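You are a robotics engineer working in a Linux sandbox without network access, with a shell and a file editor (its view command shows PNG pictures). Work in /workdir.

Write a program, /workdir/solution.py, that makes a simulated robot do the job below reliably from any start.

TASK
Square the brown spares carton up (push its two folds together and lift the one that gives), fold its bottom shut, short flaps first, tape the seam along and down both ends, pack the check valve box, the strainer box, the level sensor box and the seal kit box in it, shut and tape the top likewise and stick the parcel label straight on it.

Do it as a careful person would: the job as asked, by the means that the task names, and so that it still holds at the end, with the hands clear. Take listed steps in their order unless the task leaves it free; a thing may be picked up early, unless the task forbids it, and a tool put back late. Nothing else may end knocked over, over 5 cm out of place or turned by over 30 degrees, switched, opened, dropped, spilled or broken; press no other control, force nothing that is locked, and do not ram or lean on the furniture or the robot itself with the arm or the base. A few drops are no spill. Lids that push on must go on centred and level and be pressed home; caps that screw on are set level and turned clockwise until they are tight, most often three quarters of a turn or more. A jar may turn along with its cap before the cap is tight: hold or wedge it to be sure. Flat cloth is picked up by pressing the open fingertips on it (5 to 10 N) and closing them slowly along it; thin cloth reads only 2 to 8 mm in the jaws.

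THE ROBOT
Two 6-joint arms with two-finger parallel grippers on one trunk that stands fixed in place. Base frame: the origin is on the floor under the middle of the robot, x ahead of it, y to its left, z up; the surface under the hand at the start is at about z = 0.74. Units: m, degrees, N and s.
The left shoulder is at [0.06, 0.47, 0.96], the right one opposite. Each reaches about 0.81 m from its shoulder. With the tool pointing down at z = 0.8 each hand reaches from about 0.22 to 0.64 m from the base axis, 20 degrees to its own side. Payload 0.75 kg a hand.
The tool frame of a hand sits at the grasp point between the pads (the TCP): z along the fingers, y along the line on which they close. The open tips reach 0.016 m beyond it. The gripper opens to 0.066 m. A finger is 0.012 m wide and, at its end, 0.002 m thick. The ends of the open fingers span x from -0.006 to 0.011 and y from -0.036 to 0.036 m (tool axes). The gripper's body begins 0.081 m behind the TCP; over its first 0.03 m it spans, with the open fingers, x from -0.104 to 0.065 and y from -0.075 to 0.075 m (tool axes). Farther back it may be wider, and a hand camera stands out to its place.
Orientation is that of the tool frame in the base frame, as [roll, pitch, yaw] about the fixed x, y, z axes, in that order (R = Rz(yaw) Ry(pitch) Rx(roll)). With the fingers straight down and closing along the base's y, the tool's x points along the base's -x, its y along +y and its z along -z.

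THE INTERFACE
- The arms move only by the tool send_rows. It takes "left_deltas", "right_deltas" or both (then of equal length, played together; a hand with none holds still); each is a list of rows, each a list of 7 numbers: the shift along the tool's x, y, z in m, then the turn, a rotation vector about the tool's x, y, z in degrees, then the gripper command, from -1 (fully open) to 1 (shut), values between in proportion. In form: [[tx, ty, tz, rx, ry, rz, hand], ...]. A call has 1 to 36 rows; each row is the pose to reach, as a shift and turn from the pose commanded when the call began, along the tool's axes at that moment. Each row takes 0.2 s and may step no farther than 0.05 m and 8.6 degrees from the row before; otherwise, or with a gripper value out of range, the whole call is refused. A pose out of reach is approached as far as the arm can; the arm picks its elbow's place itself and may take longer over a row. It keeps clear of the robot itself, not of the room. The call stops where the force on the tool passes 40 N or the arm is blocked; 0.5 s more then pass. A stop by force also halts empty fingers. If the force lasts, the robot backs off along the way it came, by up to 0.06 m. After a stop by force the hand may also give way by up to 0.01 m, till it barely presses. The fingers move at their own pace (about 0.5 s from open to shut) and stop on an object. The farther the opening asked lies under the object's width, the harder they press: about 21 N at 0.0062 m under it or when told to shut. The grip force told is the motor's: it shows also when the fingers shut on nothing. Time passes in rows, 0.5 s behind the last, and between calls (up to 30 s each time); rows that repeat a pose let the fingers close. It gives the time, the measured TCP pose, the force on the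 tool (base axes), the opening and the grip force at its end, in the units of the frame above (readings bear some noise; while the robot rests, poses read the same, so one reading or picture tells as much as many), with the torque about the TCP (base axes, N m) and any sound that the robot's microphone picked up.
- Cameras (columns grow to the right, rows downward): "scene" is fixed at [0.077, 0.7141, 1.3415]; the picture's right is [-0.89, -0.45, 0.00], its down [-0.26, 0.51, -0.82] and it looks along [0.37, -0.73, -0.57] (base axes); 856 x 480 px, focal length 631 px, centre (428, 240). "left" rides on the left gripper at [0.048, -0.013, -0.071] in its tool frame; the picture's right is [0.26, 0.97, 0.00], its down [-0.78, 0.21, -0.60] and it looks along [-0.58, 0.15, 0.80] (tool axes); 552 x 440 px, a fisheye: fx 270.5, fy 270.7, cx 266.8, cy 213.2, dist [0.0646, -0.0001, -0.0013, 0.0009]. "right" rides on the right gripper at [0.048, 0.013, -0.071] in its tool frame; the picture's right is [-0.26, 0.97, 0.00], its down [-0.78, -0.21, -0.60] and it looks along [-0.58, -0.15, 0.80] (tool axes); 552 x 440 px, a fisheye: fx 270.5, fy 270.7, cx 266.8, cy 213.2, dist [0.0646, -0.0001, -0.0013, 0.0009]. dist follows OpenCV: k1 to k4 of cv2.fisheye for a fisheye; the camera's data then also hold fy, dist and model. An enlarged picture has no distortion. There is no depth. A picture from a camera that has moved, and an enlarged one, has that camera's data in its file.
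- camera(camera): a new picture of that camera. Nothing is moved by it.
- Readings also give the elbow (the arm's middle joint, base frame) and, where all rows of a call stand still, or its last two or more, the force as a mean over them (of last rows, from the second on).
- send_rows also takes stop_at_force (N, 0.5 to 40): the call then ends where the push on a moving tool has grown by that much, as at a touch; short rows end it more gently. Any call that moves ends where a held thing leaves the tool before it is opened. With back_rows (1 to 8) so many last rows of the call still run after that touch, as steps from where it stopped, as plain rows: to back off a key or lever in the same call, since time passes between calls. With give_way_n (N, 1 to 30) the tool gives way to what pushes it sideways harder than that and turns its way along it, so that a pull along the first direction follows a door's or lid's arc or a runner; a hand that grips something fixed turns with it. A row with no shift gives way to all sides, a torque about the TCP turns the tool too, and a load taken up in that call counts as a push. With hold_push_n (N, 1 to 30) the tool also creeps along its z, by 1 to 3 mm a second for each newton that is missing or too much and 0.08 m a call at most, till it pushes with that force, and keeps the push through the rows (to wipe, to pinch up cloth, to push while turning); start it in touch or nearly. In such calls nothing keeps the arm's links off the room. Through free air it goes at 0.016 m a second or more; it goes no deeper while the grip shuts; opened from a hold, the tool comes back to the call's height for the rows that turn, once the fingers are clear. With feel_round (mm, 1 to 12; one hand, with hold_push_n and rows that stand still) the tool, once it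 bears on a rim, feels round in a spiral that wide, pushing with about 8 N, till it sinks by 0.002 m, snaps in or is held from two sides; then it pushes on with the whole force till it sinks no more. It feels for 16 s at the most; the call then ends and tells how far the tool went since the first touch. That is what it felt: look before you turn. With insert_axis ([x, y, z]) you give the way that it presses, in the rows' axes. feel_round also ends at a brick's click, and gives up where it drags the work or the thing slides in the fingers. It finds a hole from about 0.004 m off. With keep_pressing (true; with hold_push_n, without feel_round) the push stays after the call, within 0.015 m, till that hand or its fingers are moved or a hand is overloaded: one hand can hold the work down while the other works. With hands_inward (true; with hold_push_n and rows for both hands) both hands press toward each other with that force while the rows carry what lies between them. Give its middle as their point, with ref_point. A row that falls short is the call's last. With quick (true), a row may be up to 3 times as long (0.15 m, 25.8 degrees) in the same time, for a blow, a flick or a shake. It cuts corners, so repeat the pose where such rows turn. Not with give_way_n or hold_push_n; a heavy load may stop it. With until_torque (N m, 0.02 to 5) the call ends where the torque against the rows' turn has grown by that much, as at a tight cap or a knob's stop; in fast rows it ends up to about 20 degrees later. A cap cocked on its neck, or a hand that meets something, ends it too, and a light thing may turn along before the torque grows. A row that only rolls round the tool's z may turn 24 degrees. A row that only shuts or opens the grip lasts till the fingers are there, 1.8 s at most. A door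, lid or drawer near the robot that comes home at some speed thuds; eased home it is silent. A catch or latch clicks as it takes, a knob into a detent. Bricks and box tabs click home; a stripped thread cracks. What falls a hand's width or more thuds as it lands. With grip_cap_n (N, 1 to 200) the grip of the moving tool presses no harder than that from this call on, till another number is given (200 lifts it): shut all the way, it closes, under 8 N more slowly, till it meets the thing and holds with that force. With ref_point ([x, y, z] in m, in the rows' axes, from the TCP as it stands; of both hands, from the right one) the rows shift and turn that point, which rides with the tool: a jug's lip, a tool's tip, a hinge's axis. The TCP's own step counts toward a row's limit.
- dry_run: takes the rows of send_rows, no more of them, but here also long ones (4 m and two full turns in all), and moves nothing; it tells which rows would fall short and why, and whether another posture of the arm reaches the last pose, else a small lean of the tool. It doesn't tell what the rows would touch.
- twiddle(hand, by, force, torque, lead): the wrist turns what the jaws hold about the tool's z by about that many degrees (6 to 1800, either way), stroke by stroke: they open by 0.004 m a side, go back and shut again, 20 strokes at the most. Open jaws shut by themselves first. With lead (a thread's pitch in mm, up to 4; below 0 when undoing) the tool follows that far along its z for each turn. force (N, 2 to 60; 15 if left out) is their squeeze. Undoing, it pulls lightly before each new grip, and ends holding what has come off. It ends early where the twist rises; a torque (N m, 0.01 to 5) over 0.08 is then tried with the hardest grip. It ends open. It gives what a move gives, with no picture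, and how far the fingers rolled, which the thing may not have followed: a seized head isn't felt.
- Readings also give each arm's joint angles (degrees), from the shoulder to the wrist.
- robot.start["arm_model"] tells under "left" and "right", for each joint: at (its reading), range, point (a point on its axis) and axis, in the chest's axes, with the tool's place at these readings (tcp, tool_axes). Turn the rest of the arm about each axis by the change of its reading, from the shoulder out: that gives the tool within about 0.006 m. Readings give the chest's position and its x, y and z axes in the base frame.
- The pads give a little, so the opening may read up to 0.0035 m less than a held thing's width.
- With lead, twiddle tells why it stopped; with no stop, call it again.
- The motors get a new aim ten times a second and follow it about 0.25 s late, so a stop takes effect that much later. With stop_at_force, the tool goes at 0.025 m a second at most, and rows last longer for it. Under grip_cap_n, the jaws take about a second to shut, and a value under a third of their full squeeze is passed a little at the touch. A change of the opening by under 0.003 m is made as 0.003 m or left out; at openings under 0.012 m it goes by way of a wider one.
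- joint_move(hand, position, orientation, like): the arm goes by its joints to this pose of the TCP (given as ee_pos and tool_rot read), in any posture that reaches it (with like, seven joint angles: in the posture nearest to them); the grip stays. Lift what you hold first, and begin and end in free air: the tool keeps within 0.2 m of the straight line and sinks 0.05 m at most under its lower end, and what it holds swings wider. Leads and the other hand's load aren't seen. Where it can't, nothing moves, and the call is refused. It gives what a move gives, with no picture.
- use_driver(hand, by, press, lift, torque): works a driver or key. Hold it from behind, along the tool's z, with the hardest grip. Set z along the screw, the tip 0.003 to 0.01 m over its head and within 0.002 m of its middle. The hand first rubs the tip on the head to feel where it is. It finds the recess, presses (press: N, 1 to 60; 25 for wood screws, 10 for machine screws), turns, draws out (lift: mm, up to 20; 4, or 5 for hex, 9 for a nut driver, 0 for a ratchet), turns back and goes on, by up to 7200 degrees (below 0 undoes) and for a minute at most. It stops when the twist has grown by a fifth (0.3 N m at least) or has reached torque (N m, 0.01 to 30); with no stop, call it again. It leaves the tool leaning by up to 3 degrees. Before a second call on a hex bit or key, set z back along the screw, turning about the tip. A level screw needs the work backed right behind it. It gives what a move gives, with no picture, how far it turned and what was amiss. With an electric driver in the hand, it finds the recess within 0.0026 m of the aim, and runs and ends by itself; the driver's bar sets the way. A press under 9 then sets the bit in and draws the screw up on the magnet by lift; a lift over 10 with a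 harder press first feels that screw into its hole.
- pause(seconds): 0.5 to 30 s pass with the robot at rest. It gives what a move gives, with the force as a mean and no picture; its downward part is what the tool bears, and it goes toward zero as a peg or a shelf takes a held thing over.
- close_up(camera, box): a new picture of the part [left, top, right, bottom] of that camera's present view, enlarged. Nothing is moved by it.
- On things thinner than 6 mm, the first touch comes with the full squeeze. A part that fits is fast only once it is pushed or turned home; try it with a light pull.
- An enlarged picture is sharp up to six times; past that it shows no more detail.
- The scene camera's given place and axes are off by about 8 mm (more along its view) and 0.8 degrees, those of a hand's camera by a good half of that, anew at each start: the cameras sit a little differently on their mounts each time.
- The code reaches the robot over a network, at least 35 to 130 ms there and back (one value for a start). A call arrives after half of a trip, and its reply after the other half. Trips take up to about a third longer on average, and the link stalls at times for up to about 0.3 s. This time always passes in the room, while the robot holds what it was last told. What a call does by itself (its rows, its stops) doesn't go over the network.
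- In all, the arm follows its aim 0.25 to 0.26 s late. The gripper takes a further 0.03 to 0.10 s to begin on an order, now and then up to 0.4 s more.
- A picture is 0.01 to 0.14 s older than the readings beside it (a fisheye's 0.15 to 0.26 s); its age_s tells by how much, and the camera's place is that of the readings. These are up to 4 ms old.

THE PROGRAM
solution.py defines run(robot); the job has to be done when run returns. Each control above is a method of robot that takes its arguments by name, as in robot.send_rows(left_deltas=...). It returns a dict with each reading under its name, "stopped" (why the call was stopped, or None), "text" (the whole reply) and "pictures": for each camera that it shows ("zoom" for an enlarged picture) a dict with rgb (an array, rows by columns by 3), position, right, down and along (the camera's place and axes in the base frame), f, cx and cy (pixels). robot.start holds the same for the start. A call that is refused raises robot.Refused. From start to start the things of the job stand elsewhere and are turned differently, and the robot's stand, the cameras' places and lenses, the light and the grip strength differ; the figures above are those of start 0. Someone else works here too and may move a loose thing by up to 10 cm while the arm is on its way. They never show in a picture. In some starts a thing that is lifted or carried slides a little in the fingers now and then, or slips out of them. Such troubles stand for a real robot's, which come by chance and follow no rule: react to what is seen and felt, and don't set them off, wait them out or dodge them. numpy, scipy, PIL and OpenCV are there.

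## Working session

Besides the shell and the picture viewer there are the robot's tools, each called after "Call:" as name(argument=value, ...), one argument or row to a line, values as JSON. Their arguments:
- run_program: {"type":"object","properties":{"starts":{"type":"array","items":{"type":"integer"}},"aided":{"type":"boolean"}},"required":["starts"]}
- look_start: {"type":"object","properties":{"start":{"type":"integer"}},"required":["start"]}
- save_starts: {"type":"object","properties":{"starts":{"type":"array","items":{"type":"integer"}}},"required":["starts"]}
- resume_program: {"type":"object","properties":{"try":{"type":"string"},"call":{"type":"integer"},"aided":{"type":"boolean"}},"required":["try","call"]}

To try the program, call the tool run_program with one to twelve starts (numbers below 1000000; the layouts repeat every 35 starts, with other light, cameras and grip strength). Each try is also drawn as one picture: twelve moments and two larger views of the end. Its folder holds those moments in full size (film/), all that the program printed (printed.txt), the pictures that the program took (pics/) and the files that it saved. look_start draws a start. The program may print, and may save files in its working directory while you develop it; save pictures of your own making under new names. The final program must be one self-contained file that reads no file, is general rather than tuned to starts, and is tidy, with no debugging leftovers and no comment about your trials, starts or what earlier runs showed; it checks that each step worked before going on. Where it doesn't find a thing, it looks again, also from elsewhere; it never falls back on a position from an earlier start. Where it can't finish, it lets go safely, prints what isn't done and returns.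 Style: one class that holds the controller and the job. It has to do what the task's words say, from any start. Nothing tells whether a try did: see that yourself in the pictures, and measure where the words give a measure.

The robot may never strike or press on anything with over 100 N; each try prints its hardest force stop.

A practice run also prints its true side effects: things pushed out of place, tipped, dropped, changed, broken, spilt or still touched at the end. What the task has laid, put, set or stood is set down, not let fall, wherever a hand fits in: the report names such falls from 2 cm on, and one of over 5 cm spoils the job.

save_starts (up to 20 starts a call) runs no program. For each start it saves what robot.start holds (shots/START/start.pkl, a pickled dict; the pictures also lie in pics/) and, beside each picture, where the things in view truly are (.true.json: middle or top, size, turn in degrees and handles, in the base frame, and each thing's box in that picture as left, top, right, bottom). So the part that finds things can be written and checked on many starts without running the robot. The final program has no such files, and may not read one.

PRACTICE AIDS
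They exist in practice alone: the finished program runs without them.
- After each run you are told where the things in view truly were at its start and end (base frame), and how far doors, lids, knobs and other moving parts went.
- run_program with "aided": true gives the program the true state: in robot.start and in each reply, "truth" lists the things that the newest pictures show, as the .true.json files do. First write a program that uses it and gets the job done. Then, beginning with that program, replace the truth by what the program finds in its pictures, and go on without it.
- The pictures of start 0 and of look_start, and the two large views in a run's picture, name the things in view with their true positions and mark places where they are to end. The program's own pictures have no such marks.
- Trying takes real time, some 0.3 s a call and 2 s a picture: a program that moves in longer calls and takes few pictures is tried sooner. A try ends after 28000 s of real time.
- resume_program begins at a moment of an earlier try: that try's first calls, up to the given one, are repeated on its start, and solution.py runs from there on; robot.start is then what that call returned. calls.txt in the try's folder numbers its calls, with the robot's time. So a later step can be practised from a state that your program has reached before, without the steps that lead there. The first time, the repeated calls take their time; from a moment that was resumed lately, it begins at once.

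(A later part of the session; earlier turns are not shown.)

Call:
run_program(
  starts=[204,205,207,208,209,211,213,216,224,228,230,233],
)

```text
start 204: the program ran to its end; ended at 1179 s after 502 calls; force stops 1, the hardest at 40 N; side effects: none; picture: runs/079_start204/film.png
truly, at the start (base frame, m): brown spares carton middle [0.46, -0.065, 0.742], turned -69.0 degrees; check valve box middle [0.328, 0.341, 0.757], turned 8.0 degrees; brown spares carton inside top [0.421, -0.08, 0.818], turned -69.0 degrees; strainer box middle [0.396, 0.151, 0.76], turned 48.0 degrees; level sensor box middle [0.418, 0.275, 0.755], turned -92.0 degrees; seal kit box middle [0.519, 0.132, 0.754], turned 149.0 degrees; parcel label middle [0.621, 0.232, 0.815], turned -91.0 degrees; brown spares carton left bottom flap middle [0.37, -0.062, 0.748], turned to 0.0 degrees (shut 90.0, open 0.0); brown spares carton front bottom flap middle [0.379, -0.096, 0.742], turned to 0.0 degrees (shut 90.0, open 0.0); brown spares carton left wall middle [0.448, -0.032, 0.748], turned to 2.0 degrees (shut 90.0, open 0.0); brown spares carton back bottom flap middle [0.433, -0.236, 0.751], turned to 0.0 degrees (shut 90.0, open 0.0); brown spares carton back wall middle [0.513, -0.205, 0.751], turned to 178.0 degrees (shut 90.0, open 0.0); brown spares carton left top flap middle [0.525, -0.003, 0.748], turned to 0.0 degrees (shut 90.0, open 0.0); brown spares carton front top flap middle [0.541, -0.034, 0.742], turned to 0.0 degrees (shut 90.0, open 0.0); brown spares carton back top flap middle [0.594, -0.174, 0.751], turned to 0.0 degrees (shut 90.0, open 0.0); label feeder middle [0.647, 0.231, 0.777], turned -91.0 degrees
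truly, at the end (base frame, m): brown spares carton middle [0.439, -0.179, 0.79], turned -52.0 degrees; parcel label middle [0.392, -0.206, 0.84], turned -143.0 degrees; brown spares carton right top flap middle [0.423, -0.286, 0.834], turned to 90.0 degrees (shut 90.0, open 0.0); brown spares carton back top flap middle [0.349, -0.251, 0.838], turned to 90.1 degrees (shut 90.0, open 0.0); brown spares carton right wall middle [0.447, -0.316, 0.79], turned to 89.1 degrees (shut 90.0, open 0.0); brown spares carton back wall middle [0.319, -0.275, 0.79], turned to 90.9 degrees (shut 90.0, open 0.0)
truly, parts that move: brown spares carton left bottom flap turns from 90 (shut) to 0 (open) degrees: 0 at the start, 0 to 140.9 on the way, 89.7 at the end; brown spares carton front bottom flap turns from 90 (shut) to 0 (open) degrees: 0 at the start, 0 to 90.3 on the way, 90 at the end; brown spares carton left wall turns from 90 (shut) to 0 (open) degrees: 2 at the start, 2 to 135 on the way, 89.1 at the end; brown spares carton back bottom flap turns from 90 (shut) to 0 (open) degrees: 0 at the start, -14.3 to 90.3 on the way, 90 at the end; brown spares carton back wall turns from 90 (shut) to 0 (open) degrees: 178 at the start, 45 to 178 on the way, 90.9 at the end; brown spares carton left top flap turns from 90 (shut) to 0 (open) degrees: 0 at the start, 0 to 146.1 on the way, 90 at the end; brown spares carton front top flap turns from 90 (shut) to 0 (open) degrees: 0 at the start, -66.2 to 90.3 on the way, 90.3 at the end; brown spares carton back top flap turns from 90 (shut) to 0 (open) degrees: 0 at the start, -68.8 to 90.3 on the way, 90.1 at the end
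Done: find the things.
Done: square the carton up.
Done: stand it bottom up.
Done: fold the bottom's short flaps.
Done: shut and tape the bottom.
Done: put the tape gun aside.
Done: lay the carton on its side.
Done: stand it upright.
Done: open it wide.
Done: pack the boxes.
Done: fold the top's short flaps.
Done: shut and tape the top.
Done: stick the label on.
Done: put the tape gun back.

start 205: the program ran to its end; ended at 1352 s after 569 calls; force stops 0; side effects: none; picture: runs/079_start205/film.png
truly, at the start (base frame, m): brown spares carton middle [0.46, -0.025, 0.742], turned -90.0 degrees; check valve box middle [0.597, 0.34, 0.757], turned -95.0 degrees; brown spares carton inside top [0.418, -0.025, 0.818], turned -90.0 degrees; strainer box middle [0.355, 0.339, 0.76], turned 125.0 degrees; level sensor box middle [0.454, 0.218, 0.755], turned -4.0 degrees; seal kit box middle [0.508, 0.321, 0.754], turned -29.0 degrees; parcel label middle [0.61, 0.23, 0.815], turned -90.0 degrees; brown spares carton front bottom flap middle [0.374, -0.025, 0.742], turned to 0.0 degrees (shut 90.0, open 0.0); brown spares carton left bottom flap middle [0.378, 0.01, 0.748], turned to 0.0 degrees (shut 90.0, open 0.0); brown spares carton back bottom flap middle [0.374, -0.175, 0.751], turned to 0.0 degrees (shut 90.0, open 0.0); brown spares carton right bottom flap middle [0.378, -0.21, 0.744], turned to -0.0 degrees (shut 90.0, open 0.0); brown spares carton left wall middle [0.46, 0.01, 0.748], turned to 2.0 degrees (shut 90.0, open 0.0); brown spares carton back wall middle [0.46, -0.175, 0.751], turned to 178.0 degrees (shut 90.0, open 0.0); brown spares carton right wall middle [0.46, -0.21, 0.744], turned to 2.0 degrees (shut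 90.0, open 0.0); label feeder middle [0.636, 0.23, 0.777], turned -90.0 degrees; brown spares carton left top flap middle [0.542, 0.01, 0.748], turned to 0.0 degrees (shut 90.0, open 0.0)
truly, at the end (base frame, m): brown spares carton middle [0.455, -0.172, 0.79], turned -54.0 degrees; parcel label middle [0.411, -0.203, 0.84], turned -143.0 degrees; brown spares carton right top flap middle [0.437, -0.278, 0.834], turned to 90.0 degrees (shut 90.0, open 0.0); brown spares carton back top flap middle [0.363, -0.242, 0.838], turned to 90.0 degrees (shut 90.0, open 0.0); brown spares carton right wall middle [0.46, -0.309, 0.79], turned to 89.1 degrees (shut 90.0, open 0.0); blue tape gun middle [0.481, -0.408, 0.769], turned 17.0 degrees; brown spares carton back wall middle [0.332, -0.265, 0.79], turned to 90.9 degrees (shut 90.0, open 0.0)
truly, parts that move: brown spares carton front bottom flap turns from 90 (shut) to 0 (open) degrees: 0 at the start, -0.2 to 90.3 on the way, 90 at the end; brown spares carton left bottom flap turns from 90 (shut) to 0 (open) degrees: 0 at the start, 0 to 142.7 on the way, 89.7 at the end; brown spares carton back bottom flap turns from 90 (shut) to 0 (open) degrees: 0 at the start, -11.3 to 90.3 on the way, 90 at the end; brown spares carton right bottom flap turns from 90 (shut) to 0 (open) degrees: -0 at the start, -0 to 144.9 on the way, 89.7 at the end; brown spares carton left wall turns from 90 (shut) to 0 (open) degrees: 2 at the start, 2 to 135 on the way, 89.1 at the end; brown spares carton back wall turns from 90 (shut) to 0 (open) degrees: 178 at the start, 45 to 178 on the way, 90.9 at the end; brown spares carton right wall turns from 90 (shut) to 0 (open) degrees: 2 at the start, 2 to 135 on the way, 89.1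 at the end; brown spares carton left top flap turns from 90 (shut) to 0 (open) degrees: 0 at the start, 0 to 146.9 on the way, 90 at the end
Done: find the things.
Done: square the carton up.
Done: stand it bottom up.
Done: fold the bottom's short flaps.
Done: shut and tape the bottom.
Done: put the tape gun aside.
Done: lay the carton on its side.
Done: stand it upright.
Done: open it wide.
Trouble: the level sensor is no longer where it was.
Done: pack the boxes.
Done: fold the top's short flaps.
Done: shut and tape the top.
Done: stick the label on.
Done: put the tape gun back.

start 207: the program ran to its end; ended at 1305 s after 564 calls; force stops 0; side effects: none; picture: runs/079_start207/film.png
truly, at the start (base frame, m): check valve box middle [0.339, -0.056, 0.757], turned 148.0 degrees; brown spares carton inside top [0.458, -0.214, 0.818], turned -102.0 degrees; strainer box middle [0.445, 0.133, 0.76], turned -38.0 degrees; level sensor box middle [0.432, 0.035, 0.755], turned 4.0 degrees; seal kit box middle [0.343, 0.179, 0.754], turned -126.0 degrees; parcel label middle [0.537, 0.104, 0.815], turned -92.0 degrees; brown spares carton back bottom flap middle [0.382, -0.351, 0.751], turned to 0.0 degrees (shut 90.0, open 0.0); brown spares carton front bottom flap middle [0.414, -0.204, 0.742], turned to 0.0 degrees (shut 90.0, open 0.0); brown spares carton left bottom flap middle [0.426, -0.171, 0.748], turned to 0.0 degrees (shut 90.0, open 0.0); label feeder middle [0.563, 0.103, 0.777], turned -92.0 degrees; brown spares carton right bottom flap middle [0.378, -0.386, 0.744], turned to -0.0 degrees (shut 90.0, open 0.0); brown spares carton back wall middle [0.466, -0.369, 0.751], turned to 178.0 degrees (shut 90.0, open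 0.0); brown spares carton left wall middle [0.506, -0.189, 0.748], turned to 2.0 degrees (shut 90.0, open 0.0); brown spares carton right wall middle [0.459, -0.404, 0.744], turned to 2.0 degrees (shut 90.0, open 0.0); brown spares carton back top flap middle [0.551, -0.388, 0.751], turned to 0.0 degrees (shut 90.0, open 0.0); brown spares carton left top flap middle [0.587, -0.207, 0.748], turned to 0.0 degrees (shut 90.0, open 0.0)
truly, at the end (base frame, m): brown spares carton middle [0.452, -0.181, 0.79], turned -55.0 degrees; parcel label middle [0.402, -0.206, 0.84], turned -144.0 degrees; brown spares carton right top flap middle [0.431, -0.285, 0.834], turned to 90.0 degrees (shut 90.0, open 0.0); brown spares carton back top flap middle [0.357, -0.246, 0.838], turned to 90.0 degrees (shut 90.0, open 0.0); brown spares carton right wall middle [0.453, -0.316, 0.79], turned to 90.1 degrees (shut 90.0, open 0.0); blue tape gun middle [0.482, -0.574, 0.769], turned 13.0 degrees; brown spares carton back wall middle [0.326, -0.268, 0.79], turned to 89.9 degrees (shut 90.0, open 0.0)
truly, parts that move: brown spares carton back bottom flap turns from 90 (shut) to 0 (open) degrees: 0 at the start, -12.8 to 90.3 on the way, 90 at the end; brown spares carton front bottom flap turns from 90 (shut) to 0 (open) degrees: 0 at the start, -0.1 to 90.3 on the way, 90 at the end; brown spares carton left bottom flap turns from 90 (shut) to 0 (open) degrees: 0 at the start, 0 to 144.5 on the way, 89.7 at the end; brown spares carton right bottom flap turns from 90 (shut) to 0 (open) degrees: -0 at the start, -0 to 142.7 on the way, 89.7 at the end; brown spares carton back wall turns from 90 (shut) to 0 (open) degrees: 178 at the start, 45 to 178 on the way, 89.9 at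 the end; brown spares carton left wall turns from 90 (shut) to 0 (open) degrees: 2 at the start, 2 to 135 on the way, 90.1 at the end; brown spares carton right wall turns from 90 (shut) to 0 (open) degrees: 2 at the start, 2 to 135 on the way, 90.1 at the end; brown spares carton back top flap turns from 90 (shut) to 0 (open) degrees: 0 at the start, -75.2 to 90.3 on the way, 90 at the end
Done: find the things.
Trouble: the seal kit is no longer where it was.
Trouble: the fingers missed the level sensor box.
Done: square the carton up.
Done: stand it bottom up.
Done: fold the bottom's short flaps.
Done: shut and tape the bottom.
Done: put the tape gun aside.
Done: lay the carton on its side.
Done: stand it upright.
Done: open it wide.
Done: pack the boxes.
Done: fold the top's short flaps.
Done: shut and tape the top.
Done: stick the label on.
Done: put the tape gun back.

start 208: the program ran to its end; ended at 1302 s after 556 calls; force stops 0; side effects: none; picture: runs/079_start208/film.png
truly, at the start (base frame, m): check valve box middle [0.283, 0.07, 0.757], turned -81.0 degrees; brown spares carton inside top [0.362, -0.135, 0.818], turned -99.0 degrees; strainer box middle [0.357, 0.275, 0.76], turned -164.0 degrees; level sensor box middle [0.392, 0.046, 0.755], turned 81.0 degrees; seal kit box middle [0.564, -0.003, 0.754], turned -124.0 degrees; parcel label middle [0.497, 0.119, 0.815], turned -58.0 degrees; brown spares carton left bottom flap middle [0.327, -0.094, 0.748], turned to 0.0 degrees (shut 90.0, open 0.0); brown spares carton front bottom flap middle [0.318, -0.129, 0.742], turned to 0.0 degrees (shut 90.0, open 0.0); brown spares carton left wall middle [0.409, -0.107, 0.748], turned to 2.0 degrees (shut 90.0, open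 0.0); brown spares carton back bottom flap middle [0.295, -0.277, 0.751], turned to 0.0 degrees (shut 90.0, open 0.0); brown spares carton back wall middle [0.38, -0.29, 0.751], turned to 178.0 degrees (shut 90.0, open 0.0); brown spares carton left top flap middle [0.49, -0.12, 0.748], turned to 0.0 degrees (shut 90.0, open 0.0); brown spares carton right bottom flap middle [0.293, -0.312, 0.744], turned to -0.0 degrees (shut 90.0, open 0.0); brown spares carton front top flap middle [0.489, -0.155, 0.742], turned to 0.0 degrees (shut 90.0, open 0.0); brown spares carton right wall middle [0.375, -0.325, 0.744], turned to 2.0 degrees (shut 90.0, open 0.0); label feeder middle [0.519, 0.132, 0.777], turned -58.0 degrees
truly, at the end (base frame, m): brown spares carton middle [0.441, -0.168, 0.79], turned -52.0 degrees; parcel label middle [0.395, -0.201, 0.84], turned -144.0 degrees; brown spares carton right top flap middle [0.425, -0.274, 0.834], turned to 90.0 degrees (shut 90.0, open 0.0); brown spares carton back top flap middle [0.35, -0.24, 0.838], turned to 90.0 degrees (shut 90.0, open 0.0); brown spares carton right wall middle [0.449, -0.304, 0.79], turned to 89.4 degrees (shut 90.0, open 0.0); brown spares carton back wall middle [0.32, -0.263, 0.79], turned to 90.6 degrees (shut 90.0, open 0.0); blue tape gun middle [0.49, -0.56, 0.769], turned -20.0 degrees
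truly, parts that move: brown spares carton left bottom flap turns from 90 (shut) to 0 (open) degrees: 0 at the start, 0 to 142.1 on the way, 89.7 at the end; brown spares carton front bottom flap turns from 90 (shut) to 0 (open) degrees: 0 at the start, -0.5 to 90.3 on the way, 90 at the end; brown spares carton left wall turns from 90 (shut) to 0 (open) degrees: 2 at the start, 2 to 135.1 on the way, 89.4 at the end; brown spares carton back bottom flap turns from 90 (shut) to 0 (open) degrees: 0 at the start, -9.1 to 90.3 on the way, 90 at the end; brown spares carton back wall turns from 90 (shut) to 0 (open) degrees: 178 at the start, 45 to 178 on the way, 90.6 at the end; brown spares carton left top flap turns from 90 (shut) to 0 (open) degrees: 0 at the start, 0 to 145.3 on the way, 90 at the end; brown spares carton right bottom flap turns from 90 (shut) to 0 (open) degrees: -0 at the start, -0 to 146.5 on the way, 89.7 at the end; brown spares carton front top flap turns from 90 (shut) to 0 (open) degrees: 0 at the start, -68.6 to 90.3 on the way, 90.3 at the end
Done: find the things.
Done: square the carton up.
Done: stand it bottom up.
Done: fold the bottom's short flaps.
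Done: shut and tape the bottom.
Done: put the tape gun aside.
Done: lay the carton on its side.
Done: stand it upright.
Done: open it wide.
Done: pack the boxes.
Done: fold the top's short flaps.
Done: shut and tape the top.
Done: stick the label on.
Done: put the tape gun back.

start 209: the program ran to its end; ended at 1255 s after 531 calls; force stops 1, the hardest at 40 N; side effects: none; picture: runs/079_start209/film.png
truly, at the start (base frame, m): check valve box middle [0.329, 0.354, 0.757], turned 109.0 degrees; brown spares carton inside top [0.432, -0.06, 0.818], turned -101.0 degrees; strainer box middle [0.361, 0.238, 0.76], turned -35.0 degrees; level sensor box middle [0.487, 0.119, 0.755], turned -102.0 degrees; seal kit box middle [0.394, 0.162, 0.754], turned 8.0 degrees; parcel label middle [0.627, 0.192, 0.815], turned -89.0 degrees; brown spares carton front bottom flap middle [0.389, -0.051, 0.742], turned to 0.0 degrees (shut 90.0, open 0.0); brown spares carton back bottom flap middle [0.36, -0.198, 0.751], turned to 0.0 degrees (shut 90.0, open 0.0); brown spares carton left bottom flap middle [0.4, -0.018, 0.748], turned to 0.0 degrees (shut 90.0, open 0.0); brown spares carton right bottom flap middle [0.357, -0.234, 0.744], turned to -0.0 degrees (shut 90.0, open 0.0); brown spares carton back wall middle [0.445, -0.215, 0.751], turned to 178.0 degrees (shut 90.0, open 0.0); brown spares carton left wall middle [0.481, -0.033, 0.748], turned to 2.0 degrees (shut 90.0, open 0.0); brown spares carton right wall middle [0.438, -0.25, 0.744], turned to 2.0 degrees (shut 90.0, open 0.0); brown spares carton front top flap middle [0.558, -0.085, 0.742], turned to 0.0 degrees (shut 90.0, open 0.0); brown spares carton left top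 flap middle [0.561, -0.049, 0.748], turned to 0.0 degrees (shut 90.0, open 0.0); brown spares carton back top flap middle [0.53, -0.232, 0.751], turned to 0.0 degrees (shut 90.0, open 0.0)
truly, at the end (base frame, m): brown spares carton middle [0.449, -0.178, 0.79], turned -53.0 degrees; parcel label middle [0.4, -0.208, 0.841], turned -142.0 degrees; brown spares carton right top flap middle [0.432, -0.283, 0.834], turned to 90.0 degrees (shut 90.0, open 0.0); brown spares carton back top flap middle [0.358, -0.249, 0.838], turned to 90.0 degrees (shut 90.0, open 0.0); blue tape gun middle [0.477, -0.463, 0.769], turned -13.0 degrees; brown spares carton right wall middle [0.456, -0.314, 0.79], turned to 89.4 degrees (shut 90.0, open 0.0); brown spares carton back wall middle [0.327, -0.272, 0.79], turned to 90.6 degrees (shut 90.0, open 0.0)
truly, parts that move: brown spares carton front bottom flap turns from 90 (shut) to 0 (open) degrees: 0 at the start, 0 to 90.3 on the way, 90 at the end; brown spares carton back bottom flap turns from 90 (shut) to 0 (open) degrees: 0 at the start, -12.9 to 90.3 on the way, 90 at the end; brown spares carton left bottom flap turns from 90 (shut) to 0 (open) degrees: 0 at the start, 0 to 145.1 on the way, 89.7 at the end; brown spares carton right bottom flap turns from 90 (shut) to 0 (open) degrees: -0 at the start, -0 to 143 on the way, 89.7 at the end; brown spares carton back wall turns from 90 (shut) to 0 (open) degrees: 178 at the start, 45 to 178 on the way, 90.6 at the end; brown spares carton left wall turns from 90 (shut) to 0 (open) degrees: 2 at the start, 2 to 135 on the way, 89.4 at the end; brown spares carton right wall turns from 90 (shut) to 0 (open) degrees: 2 at the start, 2 to 135 on the way, 89.4 at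 the end; brown spares carton front top flap turns from 90 (shut) to 0 (open) degrees: 0 at the start, -72 to 90.3 on the way, 90.3 at the end
Done: find the things.
Trouble: the level sensor is no longer where it was.
Done: square the carton up.
Done: stand it bottom up.
Done: fold the bottom's short flaps.
Done: shut and tape the bottom.
Done: put the tape gun aside.
Done: lay the carton on its side.
Done: stand it upright.
Done: open it wide.
Done: pack the boxes.
Done: fold the top's short flaps.
Done: shut and tape the top.
Done: stick the label on.
Done: put the tape gun back.

start 211: the program ran to its end; ended at 1347 s after 548 calls; force stops 0; side effects: none; picture: runs/079_start211/film.png
truly, at the start (base frame, m): brown spares carton middle [0.387, -0.072, 0.742], turned -65.0 degrees; check valve box middle [0.371, 0.132, 0.757], turned 123.0 degrees; brown spares carton inside top [0.349, -0.09, 0.818], turned -65.0 degrees; strainer box middle [0.366, 0.243, 0.76], turned -119.0 degrees; level sensor box middle [0.381, 0.34, 0.755], turned -160.0 degrees; seal kit box middle [0.501, 0.14, 0.754], turned -71.0 degrees; parcel label middle [0.613, 0.186, 0.815], turned -100.0 degrees; brown spares carton left bottom flap middle [0.298, -0.075, 0.748], turned to 0.0 degrees (shut 90.0, open 0.0); brown spares carton front bottom flap middle [0.309, -0.108, 0.742], turned to 0.0 degrees (shut 90.0, open 0.0); brown spares carton left wall middle [0.372, -0.04, 0.748], turned to 2.0 degrees (shut 90.0, open 0.0); brown spares carton back bottom flap middle [0.373, -0.244, 0.751], turned to 0.0 degrees (shut 90.0, open 0.0); brown spares carton back wall middle [0.451, -0.208, 0.751], turned to 178.0 degrees (shut 90.0, open 0.0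); brown spares carton left top flap middle [0.447, -0.005, 0.748], turned to 0.0 degrees (shut 90.0, open 0.0); brown spares carton front top flap middle [0.465, -0.035, 0.742], turned to 0.0 degrees (shut 90.0, open 0.0); brown spares carton back top flap middle [0.529, -0.171, 0.751], turned to 0.0 degrees (shut 90.0, open 0.0); label feeder middle [0.639, 0.181, 0.777], turned -100.0 degrees
truly, at the end (base frame, m): brown spares carton middle [0.442, -0.173, 0.79], turned -54.0 degrees; parcel label middle [0.393, -0.199, 0.84], turned -143.0 degrees; brown spares carton right top flap middle [0.424, -0.279, 0.834], turned to 90.0 degrees (shut 90.0, open 0.0); brown spares carton back top flap middle [0.35, -0.243, 0.838], turned to 90.0 degrees (shut 90.0, open 0.0); brown spares carton right wall middle [0.446, -0.309, 0.79], turned to 89.1 degrees (shut 90.0, open 0.0); brown spares carton back wall middle [0.319, -0.265, 0.79], turned to 90.9 degrees (shut 90.0, open 0.0)
truly, parts that move: brown spares carton left bottom flap turns from 90 (shut) to 0 (open) degrees: 0 at the start, 0 to 147 on the way, 89.7 at the end; brown spares carton front bottom flap turns from 90 (shut) to 0 (open) degrees: 0 at the start, -1.1 to 90.3 on the way, 90 at the end; brown spares carton left wall turns from 90 (shut) to 0 (open) degrees: 2 at the start, 2 to 135 on the way, 89.1 at the end; brown spares carton back bottom flap turns from 90 (shut) to 0 (open) degrees: 0 at the start, -11 to 90.3 on the way, 90 at the end; brown spares carton back wall turns from 90 (shut) to 0 (open) degrees: 178 at the start, 45 to 178 on the way, 90.9 at the end; brown spares carton left top flap turns from 90 (shut) to 0 (open) degrees: 0 at the start, 0 to 143.1 on the way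, 90 at the end; brown spares carton front top flap turns from 90 (shut) to 0 (open) degrees: 0 at the start, -73.4 to 90.3 on the way, 90.3 at the end; brown spares carton back top flap turns from 90 (shut) to 0 (open) degrees: 0 at the start, -68.7 to 90.3 on the way, 90 at the end
Done: find the things.
Trouble: the right hand cannot reach [ 0.456 -0.414  0.765].
Done: square the carton up.
Done: stand it bottom up.
Done: fold the bottom's short flaps.
Done: shut and tape the bottom.
Done: put the tape gun aside.
Done: lay the carton on its side.
Done: stand it upright.
Done: open it wide.
Done: pack the boxes.
Done: fold the top's short flaps.
Done: shut and tape the top.
Done: stick the label on.
Done: put the tape gun back.

start 213: the program ran to its end; ended at 1197 s after 482 calls; force stops 0; side effects: none; picture: runs/079_start213/film.png
truly, at the start (base frame, m): brown spares carton middle [0.393, -0.031, 0.742], turned -62.0 degrees; check valve box middle [0.356, 0.183, 0.757], turned -138.0 degrees; brown spares carton inside top [0.356, -0.051, 0.818], turned -62.0 degrees; strainer box middle [0.406, 0.38, 0.76], turned 90.0 degrees; level sensor box middle [0.45, 0.18, 0.755], turned -61.0 degrees; seal kit box middle [0.45, 0.298, 0.754], turned 107.0 degrees; parcel label middle [0.602, 0.276, 0.815], turned -66.0 degrees; brown spares carton left bottom flap middle [0.304, -0.039, 0.748], turned to 0.0 degrees (shut 90.0, open 0.0); brown spares carton front bottom flap middle [0.317, -0.072, 0.742], turned to 0.0 degrees (shut 90.0, open 0.0); brown spares carton left wall middle [0.376, 0.0, 0.748], turned to 2.0 degrees (shut 90.0, open 0.0); brown spares carton back bottom flap middle [0.388, -0.204, 0.751], turned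 to 0.0 degrees (shut 90.0, open 0.0); brown spares carton back wall middle [0.464, -0.163, 0.751], turned to 178.0 degrees (shut 90.0, open 0.0); brown spares carton left top flap middle [0.449, 0.039, 0.748], turned to 0.0 degrees (shut 90.0, open 0.0); brown spares carton front top flap middle [0.469, 0.01, 0.742], turned to 0.0 degrees (shut 90.0, open 0.0); brown spares carton right bottom flap middle [0.409, -0.233, 0.744], turned to -0.0 degrees (shut 90.0, open 0.0); brown spares carton right wall middle [0.481, -0.194, 0.744], turned to 2.0 degrees (shut 90.0, open 0.0)
truly, at the end (base frame, m): brown spares carton middle [0.449, -0.168, 0.79], turned -53.0 degrees; parcel label middle [0.403, -0.197, 0.84], turned -142.0 degrees; brown spares carton right top flap middle [0.433, -0.275, 0.834], turned to 90.0 degrees (shut 90.0, open 0.0); brown spares carton back top flap middle [0.358, -0.24, 0.838], turned to 90.0 degrees (shut 90.0, open 0.0); brown spares carton right wall middle [0.456, -0.305, 0.79], turned to 89.2 degrees (shut 90.0, open 0.0); brown spares carton back wall middle [0.328, -0.263, 0.79], turned to 90.8 degrees (shut 90.0, open 0.0)
truly, parts that move: brown spares carton left bottom flap turns from 90 (shut) to 0 (open) degrees: 0 at the start, 0 to 143.6 on the way, 89.7 at the end; brown spares carton front bottom flap turns from 90 (shut) to 0 (open) degrees: 0 at the start, -1.2 to 90.3 on the way, 90 at the end; brown spares carton left wall turns from 90 (shut) to 0 (open) degrees: 2 at the start, 2 to 135 on the way, 89.2 at the end; brown spares carton back bottom flap turns from 90 (shut) to 0 (open) degrees: 0 at the start, -14.3 to 90.3 on the way, 90 at the end; brown spares carton back wall turns from 90 (shut)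 to 0 (open) degrees: 178 at the start, 45 to 178 on the way, 90.8 at the end; brown spares carton left top flap turns from 90 (shut) to 0 (open) degrees: 0 at the start, 0 to 143.8 on the way, 90 at the end; brown spares carton front top flap turns from 90 (shut) to 0 (open) degrees: 0 at the start, -71.7 to 90.3 on the way, 90.3 at the end; brown spares carton right bottom flap turns from 90 (shut) to 0 (open) degrees: -0 at the start, -0 to 143.7 on the way, 89.7 at the end
Done: find the things.
Done: square the carton up.
Done: stand it bottom up.
Done: fold the bottom's short flaps.
Done: shut and tape the bottom.
Done: put the tape gun aside.
Done: lay the carton on its side.
Done: stand it upright.
Done: open it wide.
Done: pack the boxes.
Done: fold the top's short flaps.
Done: shut and tape the top.
Done: stick the label on.
Done: put the tape gun back.

start 216: the program ran to its end; ended at 525 s after 231 calls; force stops 7, the hardest at 45 N; side effects: none; picture: runs/079_start216/film.png
truly, at the start (base frame, m): brown spares carton middle [0.383, -0.119, 0.742], turned -56.0 degrees; check valve box middle [0.303, 0.163, 0.757], turned 92.0 degrees; brown spares carton inside top [0.348, -0.142, 0.818], turned -56.0 degrees; strainer box middle [0.279, 0.297, 0.76], turned -156.0 degrees; level sensor box middle [0.407, 0.147, 0.755], turned -46.0 degrees; seal kit box middle [0.396, 0.346, 0.754], turned 78.0 degrees; parcel label middle [0.575, 0.236, 0.815], turned -97.0 degrees; brown spares carton left bottom flap middle [0.295, -0.136, 0.748], turned to 0.0 degrees (shut 90.0, open 0.0); brown spares carton left wall middle [0.363, -0.09, 0.748], turned to 2.0 degrees (shut 90.0, open 0.0); brown spares carton front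 bottom flap middle [0.311, -0.167, 0.742], turned to 0.0 degrees (shut 90.0, open 0.0); brown spares carton left top flap middle [0.431, -0.044, 0.748], turned to 0.0 degrees (shut 90.0, open 0.0); label feeder middle [0.601, 0.233, 0.777], turned -97.0 degrees; brown spares carton front top flap middle [0.454, -0.071, 0.742], turned to 0.0 degrees (shut 90.0, open 0.0); brown spares carton back bottom flap middle [0.395, -0.292, 0.751], turned to 0.0 degrees (shut 90.0, open 0.0); brown spares carton back wall middle [0.466, -0.243, 0.751], turned to 178.0 degrees (shut 90.0, open 0.0); brown spares carton back top flap middle [0.538, -0.195, 0.751], turned to 0.0 degrees (shut 90.0, open 0.0)
truly, at the end (base frame, m): brown spares carton middle [0.328, -0.083, 0.742], turned -94.0 degrees; brown spares carton inside top [0.286, -0.08, 0.818], turned -94.0 degrees; strainer box middle [0.279, 0.297, 0.76], turned -156.0 degrees; level sensor box middle [0.431, 0.225, 0.755], turned -22.0 degrees; seal kit box middle [0.396, 0.346, 0.754], turned 78.0 degrees; parcel label middle [0.575, 0.236, 0.815], turned -97.0 degrees; brown spares carton back wall middle [0.319, -0.207, 0.83], turned to 145.9 degrees (shut 90.0, open 0.0); brown spares carton back top flap middle [0.405, -0.214, 0.83], turned to 0.0 degrees (shut 90.0, open 0.0)
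truly, parts that move: brown spares carton left bottom flap turns from 90 (shut) to 0 (open) degrees: 0 at the start, 0 to 0 on the way, 0 at the end; brown spares carton left wall turns from 90 (shut) to 0 (open) degrees: 2 at the start, 2 to 88.3 on the way, 34.1 at the end; brown spares carton front bottom flap turns from 90 (shut) to 0 (open) degrees: 0 at the start, 0 to 0.2 on the way, 0.2 at the end; brown spares carton left top flap turns from 90 (shut) to 0 (open) degrees: 0 at the start, 0 to 0 on the way, 0 at the end; brown spares carton front top flap turns from 90 (shut) to 0 (open) degrees: 0 at the start, 0 to 0.3 on the way, 0.3 at the end; brown spares carton back bottom flap turns from 90 (shut) to 0 (open) degrees: 0 at the start, 0 to 0 on the way, 0 at the end; brown spares carton back wall turns from 90 (shut) to 0 (open) degrees: 178 at the start, 91.7 to 178 on the way, 145.9 at the end; brown spares carton back top flap turns from 90 (shut) to 0 (open) degrees: 0 at the start, 0 to 0 on the way, 0 at the end
Done: find the things.
Trouble: stopped in row 5 (right hand): the force on the tool passed its limit at 40 N (the readings are from after the stop); the commanded pose is now the measured one.
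Trouble: stopped in row 6 (right hand): the force on the tool passed its limit at 40 N (the readings are from after the stop); the commanded pose is now the measured one.
Trouble: stopped in row 6 (right hand): the force on the tool passed its limit at 45 N (the readings are from after the stop); the commanded pose is now the measured one.
Not done: square the carton up, stand it bottom up, fold the bottom's short flaps, shut and tape the bottom, put the tape gun aside, lay the carton on its side, stand it upright, open it wide, pack the boxes, fold the top's short flaps, shut and tape the top, stick the label on, put the tape gun back.

start 224: the program ran to its end; ended at 1234 s after 522 calls; force stops 0; side effects: none; picture: runs/079_start224/film.png
truly, at the start (base frame, m): brown spares carton middle [0.417, -0.181, 0.742], turned -88.0 degrees; check valve box middle [0.47, 0.027, 0.757], turned -165.0 degrees; brown spares carton inside top [0.375, -0.183, 0.818], turned -88.0 degrees; strainer box middle [0.405, 0.126, 0.76], turned 55.0 degrees; level sensor box middle [0.302, 0.059, 0.755], turned 96.0 degrees; seal kit box middle [0.488, 0.253, 0.754], turned 151.0 degrees; parcel label middle [0.577, 0.062, 0.815], turned -93.0 degrees; brown spares carton front bottom flap middle [0.33, -0.185, 0.742], turned to 0.0 degrees (shut 90.0, open 0.0); brown spares carton left bottom flap middle [0.333, -0.149, 0.748], turned to 0.0 degrees (shut 90.0, open 0.0); brown spares carton back bottom flap middle [0.336, -0.334, 0.751], turned to 0.0 degrees (shut 90.0, open 0.0); brown spares carton left wall middle [0.415, -0.146, 0.748], turned to 2.0 degrees (shut 90.0, open 0.0); brown spares carton back wall middle [0.422, -0.331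, 0.751], turned to 178.0 degrees (shut 90.0, open 0.0); brown spares carton left top flap middle [0.498, -0.143, 0.748], turned to 0.0 degrees (shut 90.0, open 0.0); brown spares carton front top flap middle [0.503, -0.178, 0.742], turned to 0.0 degrees (shut 90.0, open 0.0); brown spares carton back top flap middle [0.508, -0.328, 0.751], turned to 0.0 degrees (shut 90.0, open 0.0); label feeder middle [0.603, 0.061, 0.777], turned -93.0 degrees
truly, at the end (base frame, m): brown spares carton middle [0.439, -0.175, 0.79], turned -52.0 degrees; parcel label middle [0.393, -0.205, 0.84], turned -141.0 degrees; brown spares carton right top flap middle [0.423, -0.281, 0.834], turned to 90.0 degrees (shut 90.0, open 0.0); brown spares carton back top flap middle [0.349, -0.248, 0.838], turned to 90.1 degrees (shut 90.0, open 0.0); brown spares carton right wall middle [0.447, -0.311, 0.79], turned to 89.0 degrees (shut 90.0, open 0.0); brown spares carton back wall middle [0.319, -0.271, 0.79], turned to 91.0 degrees (shut 90.0, open 0.0)
truly, parts that move: brown spares carton front bottom flap turns from 90 (shut) to 0 (open) degrees: 0 at the start, -0.3 to 90.3 on the way, 90 at the end; brown spares carton left bottom flap turns from 90 (shut) to 0 (open) degrees: 0 at the start, 0 to 141.8 on the way, 89.7 at the end; brown spares carton back bottom flap turns from 90 (shut) to 0 (open) degrees: 0 at the start, -10.8 to 90.3 on the way, 90 at the end; brown spares carton left wall turns from 90 (shut) to 0 (open) degrees: 2 at the start, 2 to 135 on the way, 89 at the end; brown spares carton back wall turns from 90 (shut) to 0 (open) degrees: 178 at the start, 45 to 178 on the way, 91 at the end; brown spares carton left top flap turns from 90 (shut) to 0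 (open) degrees: 0 at the start, 0 to 142.7 on the way, 90 at the end; brown spares carton front top flap turns from 90 (shut) to 0 (open) degrees: 0 at the start, -72 to 90.3 on the way, 90.3 at the end; brown spares carton back top flap turns from 90 (shut) to 0 (open) degrees: 0 at the start, -70.6 to 90.3 on the way, 90.1 at the end
Done: find the things.
Done: square the carton up.
Done: stand it bottom up.
Done: fold the bottom's short flaps.
Done: shut and tape the bottom.
Done: put the tape gun aside.
Done: lay the carton on its side.
Done: stand it upright.
Done: open it wide.
Done: pack the boxes.
Done: fold the top's short flaps.
Done: shut and tape the top.
Done: stick the label on.
Done: put the tape gun back.

start 228: the program ran to its end; ended at 1274 s after 558 calls; force stops 0; side effects: none; picture: runs/079_start228/film.png
truly, at the start (base frame, m): brown spares carton middle [0.328, -0.2, 0.742], turned -90.0 degrees; check valve box middle [0.625, 0.08, 0.757], turned -113.0 degrees; brown spares carton inside top [0.286, -0.201, 0.818], turned -90.0 degrees; strainer box middle [0.472, 0.209, 0.76], turned 97.0 degrees; level sensor box middle [0.381, 0.194, 0.755], turned -120.0 degrees; seal kit box middle [0.28, 0.061, 0.754], turned 90.0 degrees; parcel label middle [0.454, 0.062, 0.815], turned -117.0 degrees; brown spares carton left top flap middle [0.41, -0.165, 0.748], turned to 0.0 degrees (shut 90.0, open 0.0); brown spares carton left wall middle [0.328, -0.165, 0.748], turned to 2.0 degrees (shut 90.0, open 0.0); brown spares carton front top flap middle [0.414, -0.2, 0.742], turned to 0.0 degrees (shut 90.0, open 0.0); brown spares carton left bottom flap middle [0.245, -0.166, 0.748], turned to 0.0 degrees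 (shut 90.0, open 0.0); label feeder middle [0.478, 0.051, 0.777], turned -117.0 degrees; brown spares carton front bottom flap middle [0.242, -0.201, 0.742], turned to 0.0 degrees (shut 90.0, open 0.0); brown spares carton back top flap middle [0.415, -0.35, 0.751], turned to 0.0 degrees (shut 90.0, open 0.0); brown spares carton back wall middle [0.329, -0.35, 0.751], turned to 178.0 degrees (shut 90.0, open 0.0); brown spares carton right top flap middle [0.411, -0.385, 0.744], turned to -0.0 degrees (shut 90.0, open 0.0)
truly, at the end (base frame, m): brown spares carton middle [0.446, -0.175, 0.79], turned -55.0 degrees; parcel label middle [0.397, -0.199, 0.84], turned -144.0 degrees; brown spares carton right top flap middle [0.425, -0.279, 0.834], turned to 90.0 degrees (shut 90.0, open 0.0); brown spares carton back top flap middle [0.351, -0.24, 0.838], turned to 90.0 degrees (shut 90.0, open 0.0); brown spares carton right wall middle [0.447, -0.31, 0.79], turned to 90.2 degrees (shut 90.0, open 0.0); brown spares carton back wall middle [0.32, -0.262, 0.79], turned to 89.8 degrees (shut 90.0, open 0.0); blue tape gun middle [0.509, -0.526, 0.769], turned 8.0 degrees
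truly, parts that move: brown spares carton left top flap turns from 90 (shut) to 0 (open) degrees: 0 at the start, 0 to 142.3 on the way, 90 at the end; brown spares carton left wall turns from 90 (shut) to 0 (open) degrees: 2 at the start, 2 to 135.1 on the way, 90.2 at the end; brown spares carton front top flap turns from 90 (shut) to 0 (open) degrees: 0 at the start, -74.2 to 90.3 on the way, 90.3 at the end; brown spares carton left bottom flap turns from 90 (shut) to 0 (open) degrees: 0 at the start, 0 to 144.8 on the way, 89.7 at the end; brown spares carton front bottom flap turns from 90 (shut) to 0 (open) degrees: 0 at the start, -2.8 to 90.3 on the way, 90 at the end; brown spares carton back top flap turns from 90 (shut) to 0 (open) degrees: 0 at the start, -66.3 to 90.3 on the way, 90 at the end; brown spares carton back wall turns from 90 (shut) to 0 (open) degrees: 178 at the start, 45 to 178 on the way, 89.8 at the end; brown spares carton right top flap turns from 90 (shut) to 0 (open) degrees: -0 at the start, -0 to 137.9 on the way, 90 at the end
Done: find the things.
Done: square the carton up.
Done: stand it bottom up.
Done: fold the bottom's short flaps.
Done: shut and tape the bottom.
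Done: put the tape gun aside.
Done: lay the carton on its side.
Done: stand it upright.
Done: open it wide.
Trouble: the strainer is no longer where it was.
Done: pack the boxes.
Done: fold the top's short flaps.
Done: shut and tape the top.
Done: stick the label on.
Done: put the tape gun back.

start 230: the program ran to its end; ended at 1221 s after 513 calls; force stops 0; side effects: none; picture: runs/079_start230/film.png
truly, at the start (base frame, m): brown spares carton middle [0.393, -0.102, 0.742], turned -65.0 degrees; check valve box middle [0.526, 0.353, 0.757], turned 144.0 degrees; brown spares carton inside top [0.355, -0.12, 0.818], turned -65.0 degrees; strainer box middle [0.386, 0.235, 0.76], turned -88.0 degrees; level sensor box middle [0.337, 0.112, 0.755], turned -3.0 degrees; seal kit box middle [0.514, 0.1, 0.754], turned -117.0 degrees; parcel label middle [0.603, 0.176, 0.815], turned -98.0 degrees; brown spares carton left bottom flap middle [0.303, -0.105, 0.748], turned to 0.0 degrees (shut 90.0, open 0.0); brown spares carton front bottom flap middle [0.314, -0.138, 0.742], turned to 0.0 degrees (shut 90.0, open 0.0); brown spares carton left wall middle [0.378, -0.07, 0.748], turned to 2.0 degrees (shut 90.0, open 0.0); brown spares carton back bottom flap middle [0.378, -0.274, 0.751], turned to 0.0 degrees (shut 90.0, open 0.0); brown spares carton back wall middle [0.456, -0.237, 0.751], turned to 178.0 degrees (shut 90.0, open 0.0); brown spares carton left top flap middle [0.452, -0.035, 0.748], turned to 0.0 degrees (shut 90.0, open 0.0); brown spares carton front top flap middle [0.471, -0.065, 0.742], turned to 0.0 degrees (shut 90.0, open 0.0); brown spares carton right bottom flap middle [0.396, -0.304, 0.744], turned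 to -0.0 degrees (shut 90.0, open 0.0); brown spares carton right wall middle [0.471, -0.269, 0.744], turned to 2.0 degrees (shut 90.0, open 0.0)
truly, at the end (base frame, m): brown spares carton middle [0.438, -0.172, 0.79], turned -54.0 degrees; parcel label middle [0.392, -0.199, 0.84], turned -144.0 degrees; brown spares carton right top flap middle [0.419, -0.278, 0.834], turned to 90.0 degrees (shut 90.0, open 0.0); brown spares carton back top flap middle [0.346, -0.241, 0.838], turned to 90.0 degrees (shut 90.0, open 0.0); brown spares carton right wall middle [0.442, -0.309, 0.79], turned to 88.8 degrees (shut 90.0, open 0.0); blue tape gun middle [0.487, -0.434, 0.769], turned 10.0 degrees; brown spares carton back wall middle [0.315, -0.264, 0.79], turned to 91.2 degrees (shut 90.0, open 0.0)
truly, parts that move: brown spares carton left bottom flap turns from 90 (shut) to 0 (open) degrees: 0 at the start, 0 to 147 on the way, 89.7 at the end; brown spares carton front bottom flap turns from 90 (shut) to 0 (open) degrees: 0 at the start, -0.3 to 90.3 on the way, 90 at the end; brown spares carton left wall turns from 90 (shut) to 0 (open) degrees: 2 at the start, 2 to 135 on the way, 88.8 at the end; brown spares carton back bottom flap turns from 90 (shut) to 0 (open) degrees: 0 at the start, -14 to 90.3 on the way, 90 at the end; brown spares carton back wall turns from 90 (shut) to 0 (open) degrees: 178 at the start, 45 to 178 on the way, 91.2 at the end; brown spares carton left top flap turns from 90 (shut) to 0 (open) degrees: 0 at the start, 0 to 143.4 on the way, 90 at the end; brown spares carton front top flap turns from 90 (shut) to 0 (open) degrees: 0 at the start, -72.1 to 90.3 on the way, 90.3 at the end; brown spares carton right bottom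 flap turns from 90 (shut) to 0 (open) degrees: -0 at the start, -0 to 143.7 on the way, 89.7 at the end
Done: find the things.
Done: square the carton up.
Done: stand it bottom up.
Done: fold the bottom's short flaps.
Done: shut and tape the bottom.
Done: put the tape gun aside.
Done: lay the carton on its side.
Done: stand it upright.
Done: open it wide.
Done: pack the boxes.
Done: fold the top's short flaps.
Done: shut and tape the top.
Done: stick the label on.
Done: put the tape gun back.

start 233: the program ran to its end; ended at 1314 s after 537 calls; force stops 6, the hardest at 40 N; side effects: none; picture: runs/079_start233/film.png
truly, at the start (base frame, m): brown spares carton middle [0.405, -0.04, 0.742], turned -64.0 degrees; check valve box middle [0.358, 0.155, 0.757], turned -171.0 degrees; brown spares carton inside top [0.367, -0.059, 0.818], turned -64.0 degrees; strainer box middle [0.351, 0.339, 0.76], turned 135.0 degrees; level sensor box middle [0.503, 0.153, 0.755], turned 116.0 degrees; seal kit box middle [0.496, 0.264, 0.754], turned -13.0 degrees; parcel label middle [0.639, 0.232, 0.815], turned -75.0 degrees; brown spares carton left bottom flap middle [0.315, -0.046, 0.748], turned to 0.0 degrees (shut 90.0, open 0.0); brown spares carton front bottom flap middle [0.327, -0.079, 0.742], turned to 0.0 degrees (shut 90.0, open 0.0); brown spares carton left wall middle [0.389, -0.009, 0.748], turned to 2.0 degrees (shut 90.0, open 0.0); brown spares carton back bottom flap middle [0.394, -0.213, 0.751], turned to 0.0 degrees (shut 90.0, open 0.0); brown spares carton back wall middle [0.471, -0.175, 0.751], turned to 178.0 degrees (shut 90.0, open 0.0); brown spares carton left top flap middle [0.463, 0.028, 0.748], turned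 to 0.0 degrees (shut 90.0, open 0.0); brown spares carton front top flap middle [0.482, -0.002, 0.742], turned to 0.0 degrees (shut 90.0, open 0.0); brown spares carton back top flap middle [0.549, -0.136, 0.751], turned to 0.0 degrees (shut 90.0, open 0.0); blue tape gun middle [0.476, -0.358, 0.769], turned 10.0 degrees
truly, at the end (base frame, m): brown spares carton middle [0.447, -0.177, 0.79], turned -55.0 degrees; parcel label middle [0.399, -0.201, 0.841], turned -144.0 degrees; brown spares carton right top flap middle [0.427, -0.282, 0.834], turned to 89.9 degrees (shut 90.0, open 0.0); brown spares carton back top flap middle [0.353, -0.244, 0.838], turned to 89.9 degrees (shut 90.0, open 0.0); brown spares carton right wall middle [0.449, -0.314, 0.79], turned to 89.5 degrees (shut 90.0, open 0.0); brown spares carton back wall middle [0.322, -0.266, 0.79], turned to 90.5 degrees (shut 90.0, open 0.0)
truly, parts that move: brown spares carton left bottom flap turns from 90 (shut) to 0 (open) degrees: 0 at the start, 0 to 145.3 on the way, 89.7 at the end; brown spares carton front bottom flap turns from 90 (shut) to 0 (open) degrees: 0 at the start, -1.3 to 90.3 on the way, 90 at the end; brown spares carton left wall turns from 90 (shut) to 0 (open) degrees: 2 at the start, 2 to 135 on the way, 89.5 at the end; brown spares carton back bottom flap turns from 90 (shut) to 0 (open) degrees: 0 at the start, -13.8 to 90.3 on the way, 90 at the end; brown spares carton back wall turns from 90 (shut) to 0 (open) degrees: 178 at the start, 45 to 178 on the way, 90.5 at the end; brown spares carton left top flap turns from 90 (shut) to 0 (open) degrees: 0 at the start, 0 to 143.3 on the way, 89.9 at the end; brown spares carton front top flap turns from 90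 (shut) to 0 (open) degrees: 0 at the start, -73.5 to 90.3 on the way, 90.2 at the end; brown spares carton back top flap turns from 90 (shut) to 0 (open) degrees: 0 at the start, -71.3 to 90.3 on the way, 89.9 at the end
Done: find the things.
Done: square the carton up.
Done: stand it bottom up.
Done: fold the bottom's short flaps.
Done: shut and tape the bottom.
Done: put the tape gun aside.
Done: lay the carton on its side.
Done: stand it upright.
Done: open it wide.
Done: pack the boxes.
Done: fold the top's short flaps.
Trouble: stopped in row 12 (right hand): the force on the tool passed its limit at 40 N (the readings are from after the stop); the commanded pose is now the measured one.
Trouble: 'gun'.
Done: shut and tape the top.
Done: stick the label on.
Trouble: 'gun'.
Done: put the tape gun back.
```

```bash
cd /workdir; cat tmp/ends.py; python3 tmp/ends.py 079_start204 079_start205 079_start207 079_start208 079_start209 079_start211 079_start213 079_start224 079_start228 079_start230 079_start233; cp tmp/m.png tmp/ends79.png
```

```text
import sys,glob,cv2,numpy as np
ims=[]
for r in sys.argv[1:]:
    f=sorted(glob.glob(f"runs/{r}/film/*.png"))[-1]
    im=cv2.imread(f); h,w=im.shape[:2]
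    im=cv2.resize(im,(640,int(640*h/w)))
    cv2.putText(im,r,(5,20),0,0.7,(0,255,255),2); ims.append(im[40:300,130:560])
    cv2.putText(ims[-1],r[-3:],(5,20),0,0.7,(0,255,255),2)
while len(ims)%3: ims.append(ims[0]*0)
cv2.imwrite("tmp/m.png",np.vstack([np.hstack(ims[i:i+3]) for i in range(0,len(ims),3)]))
```

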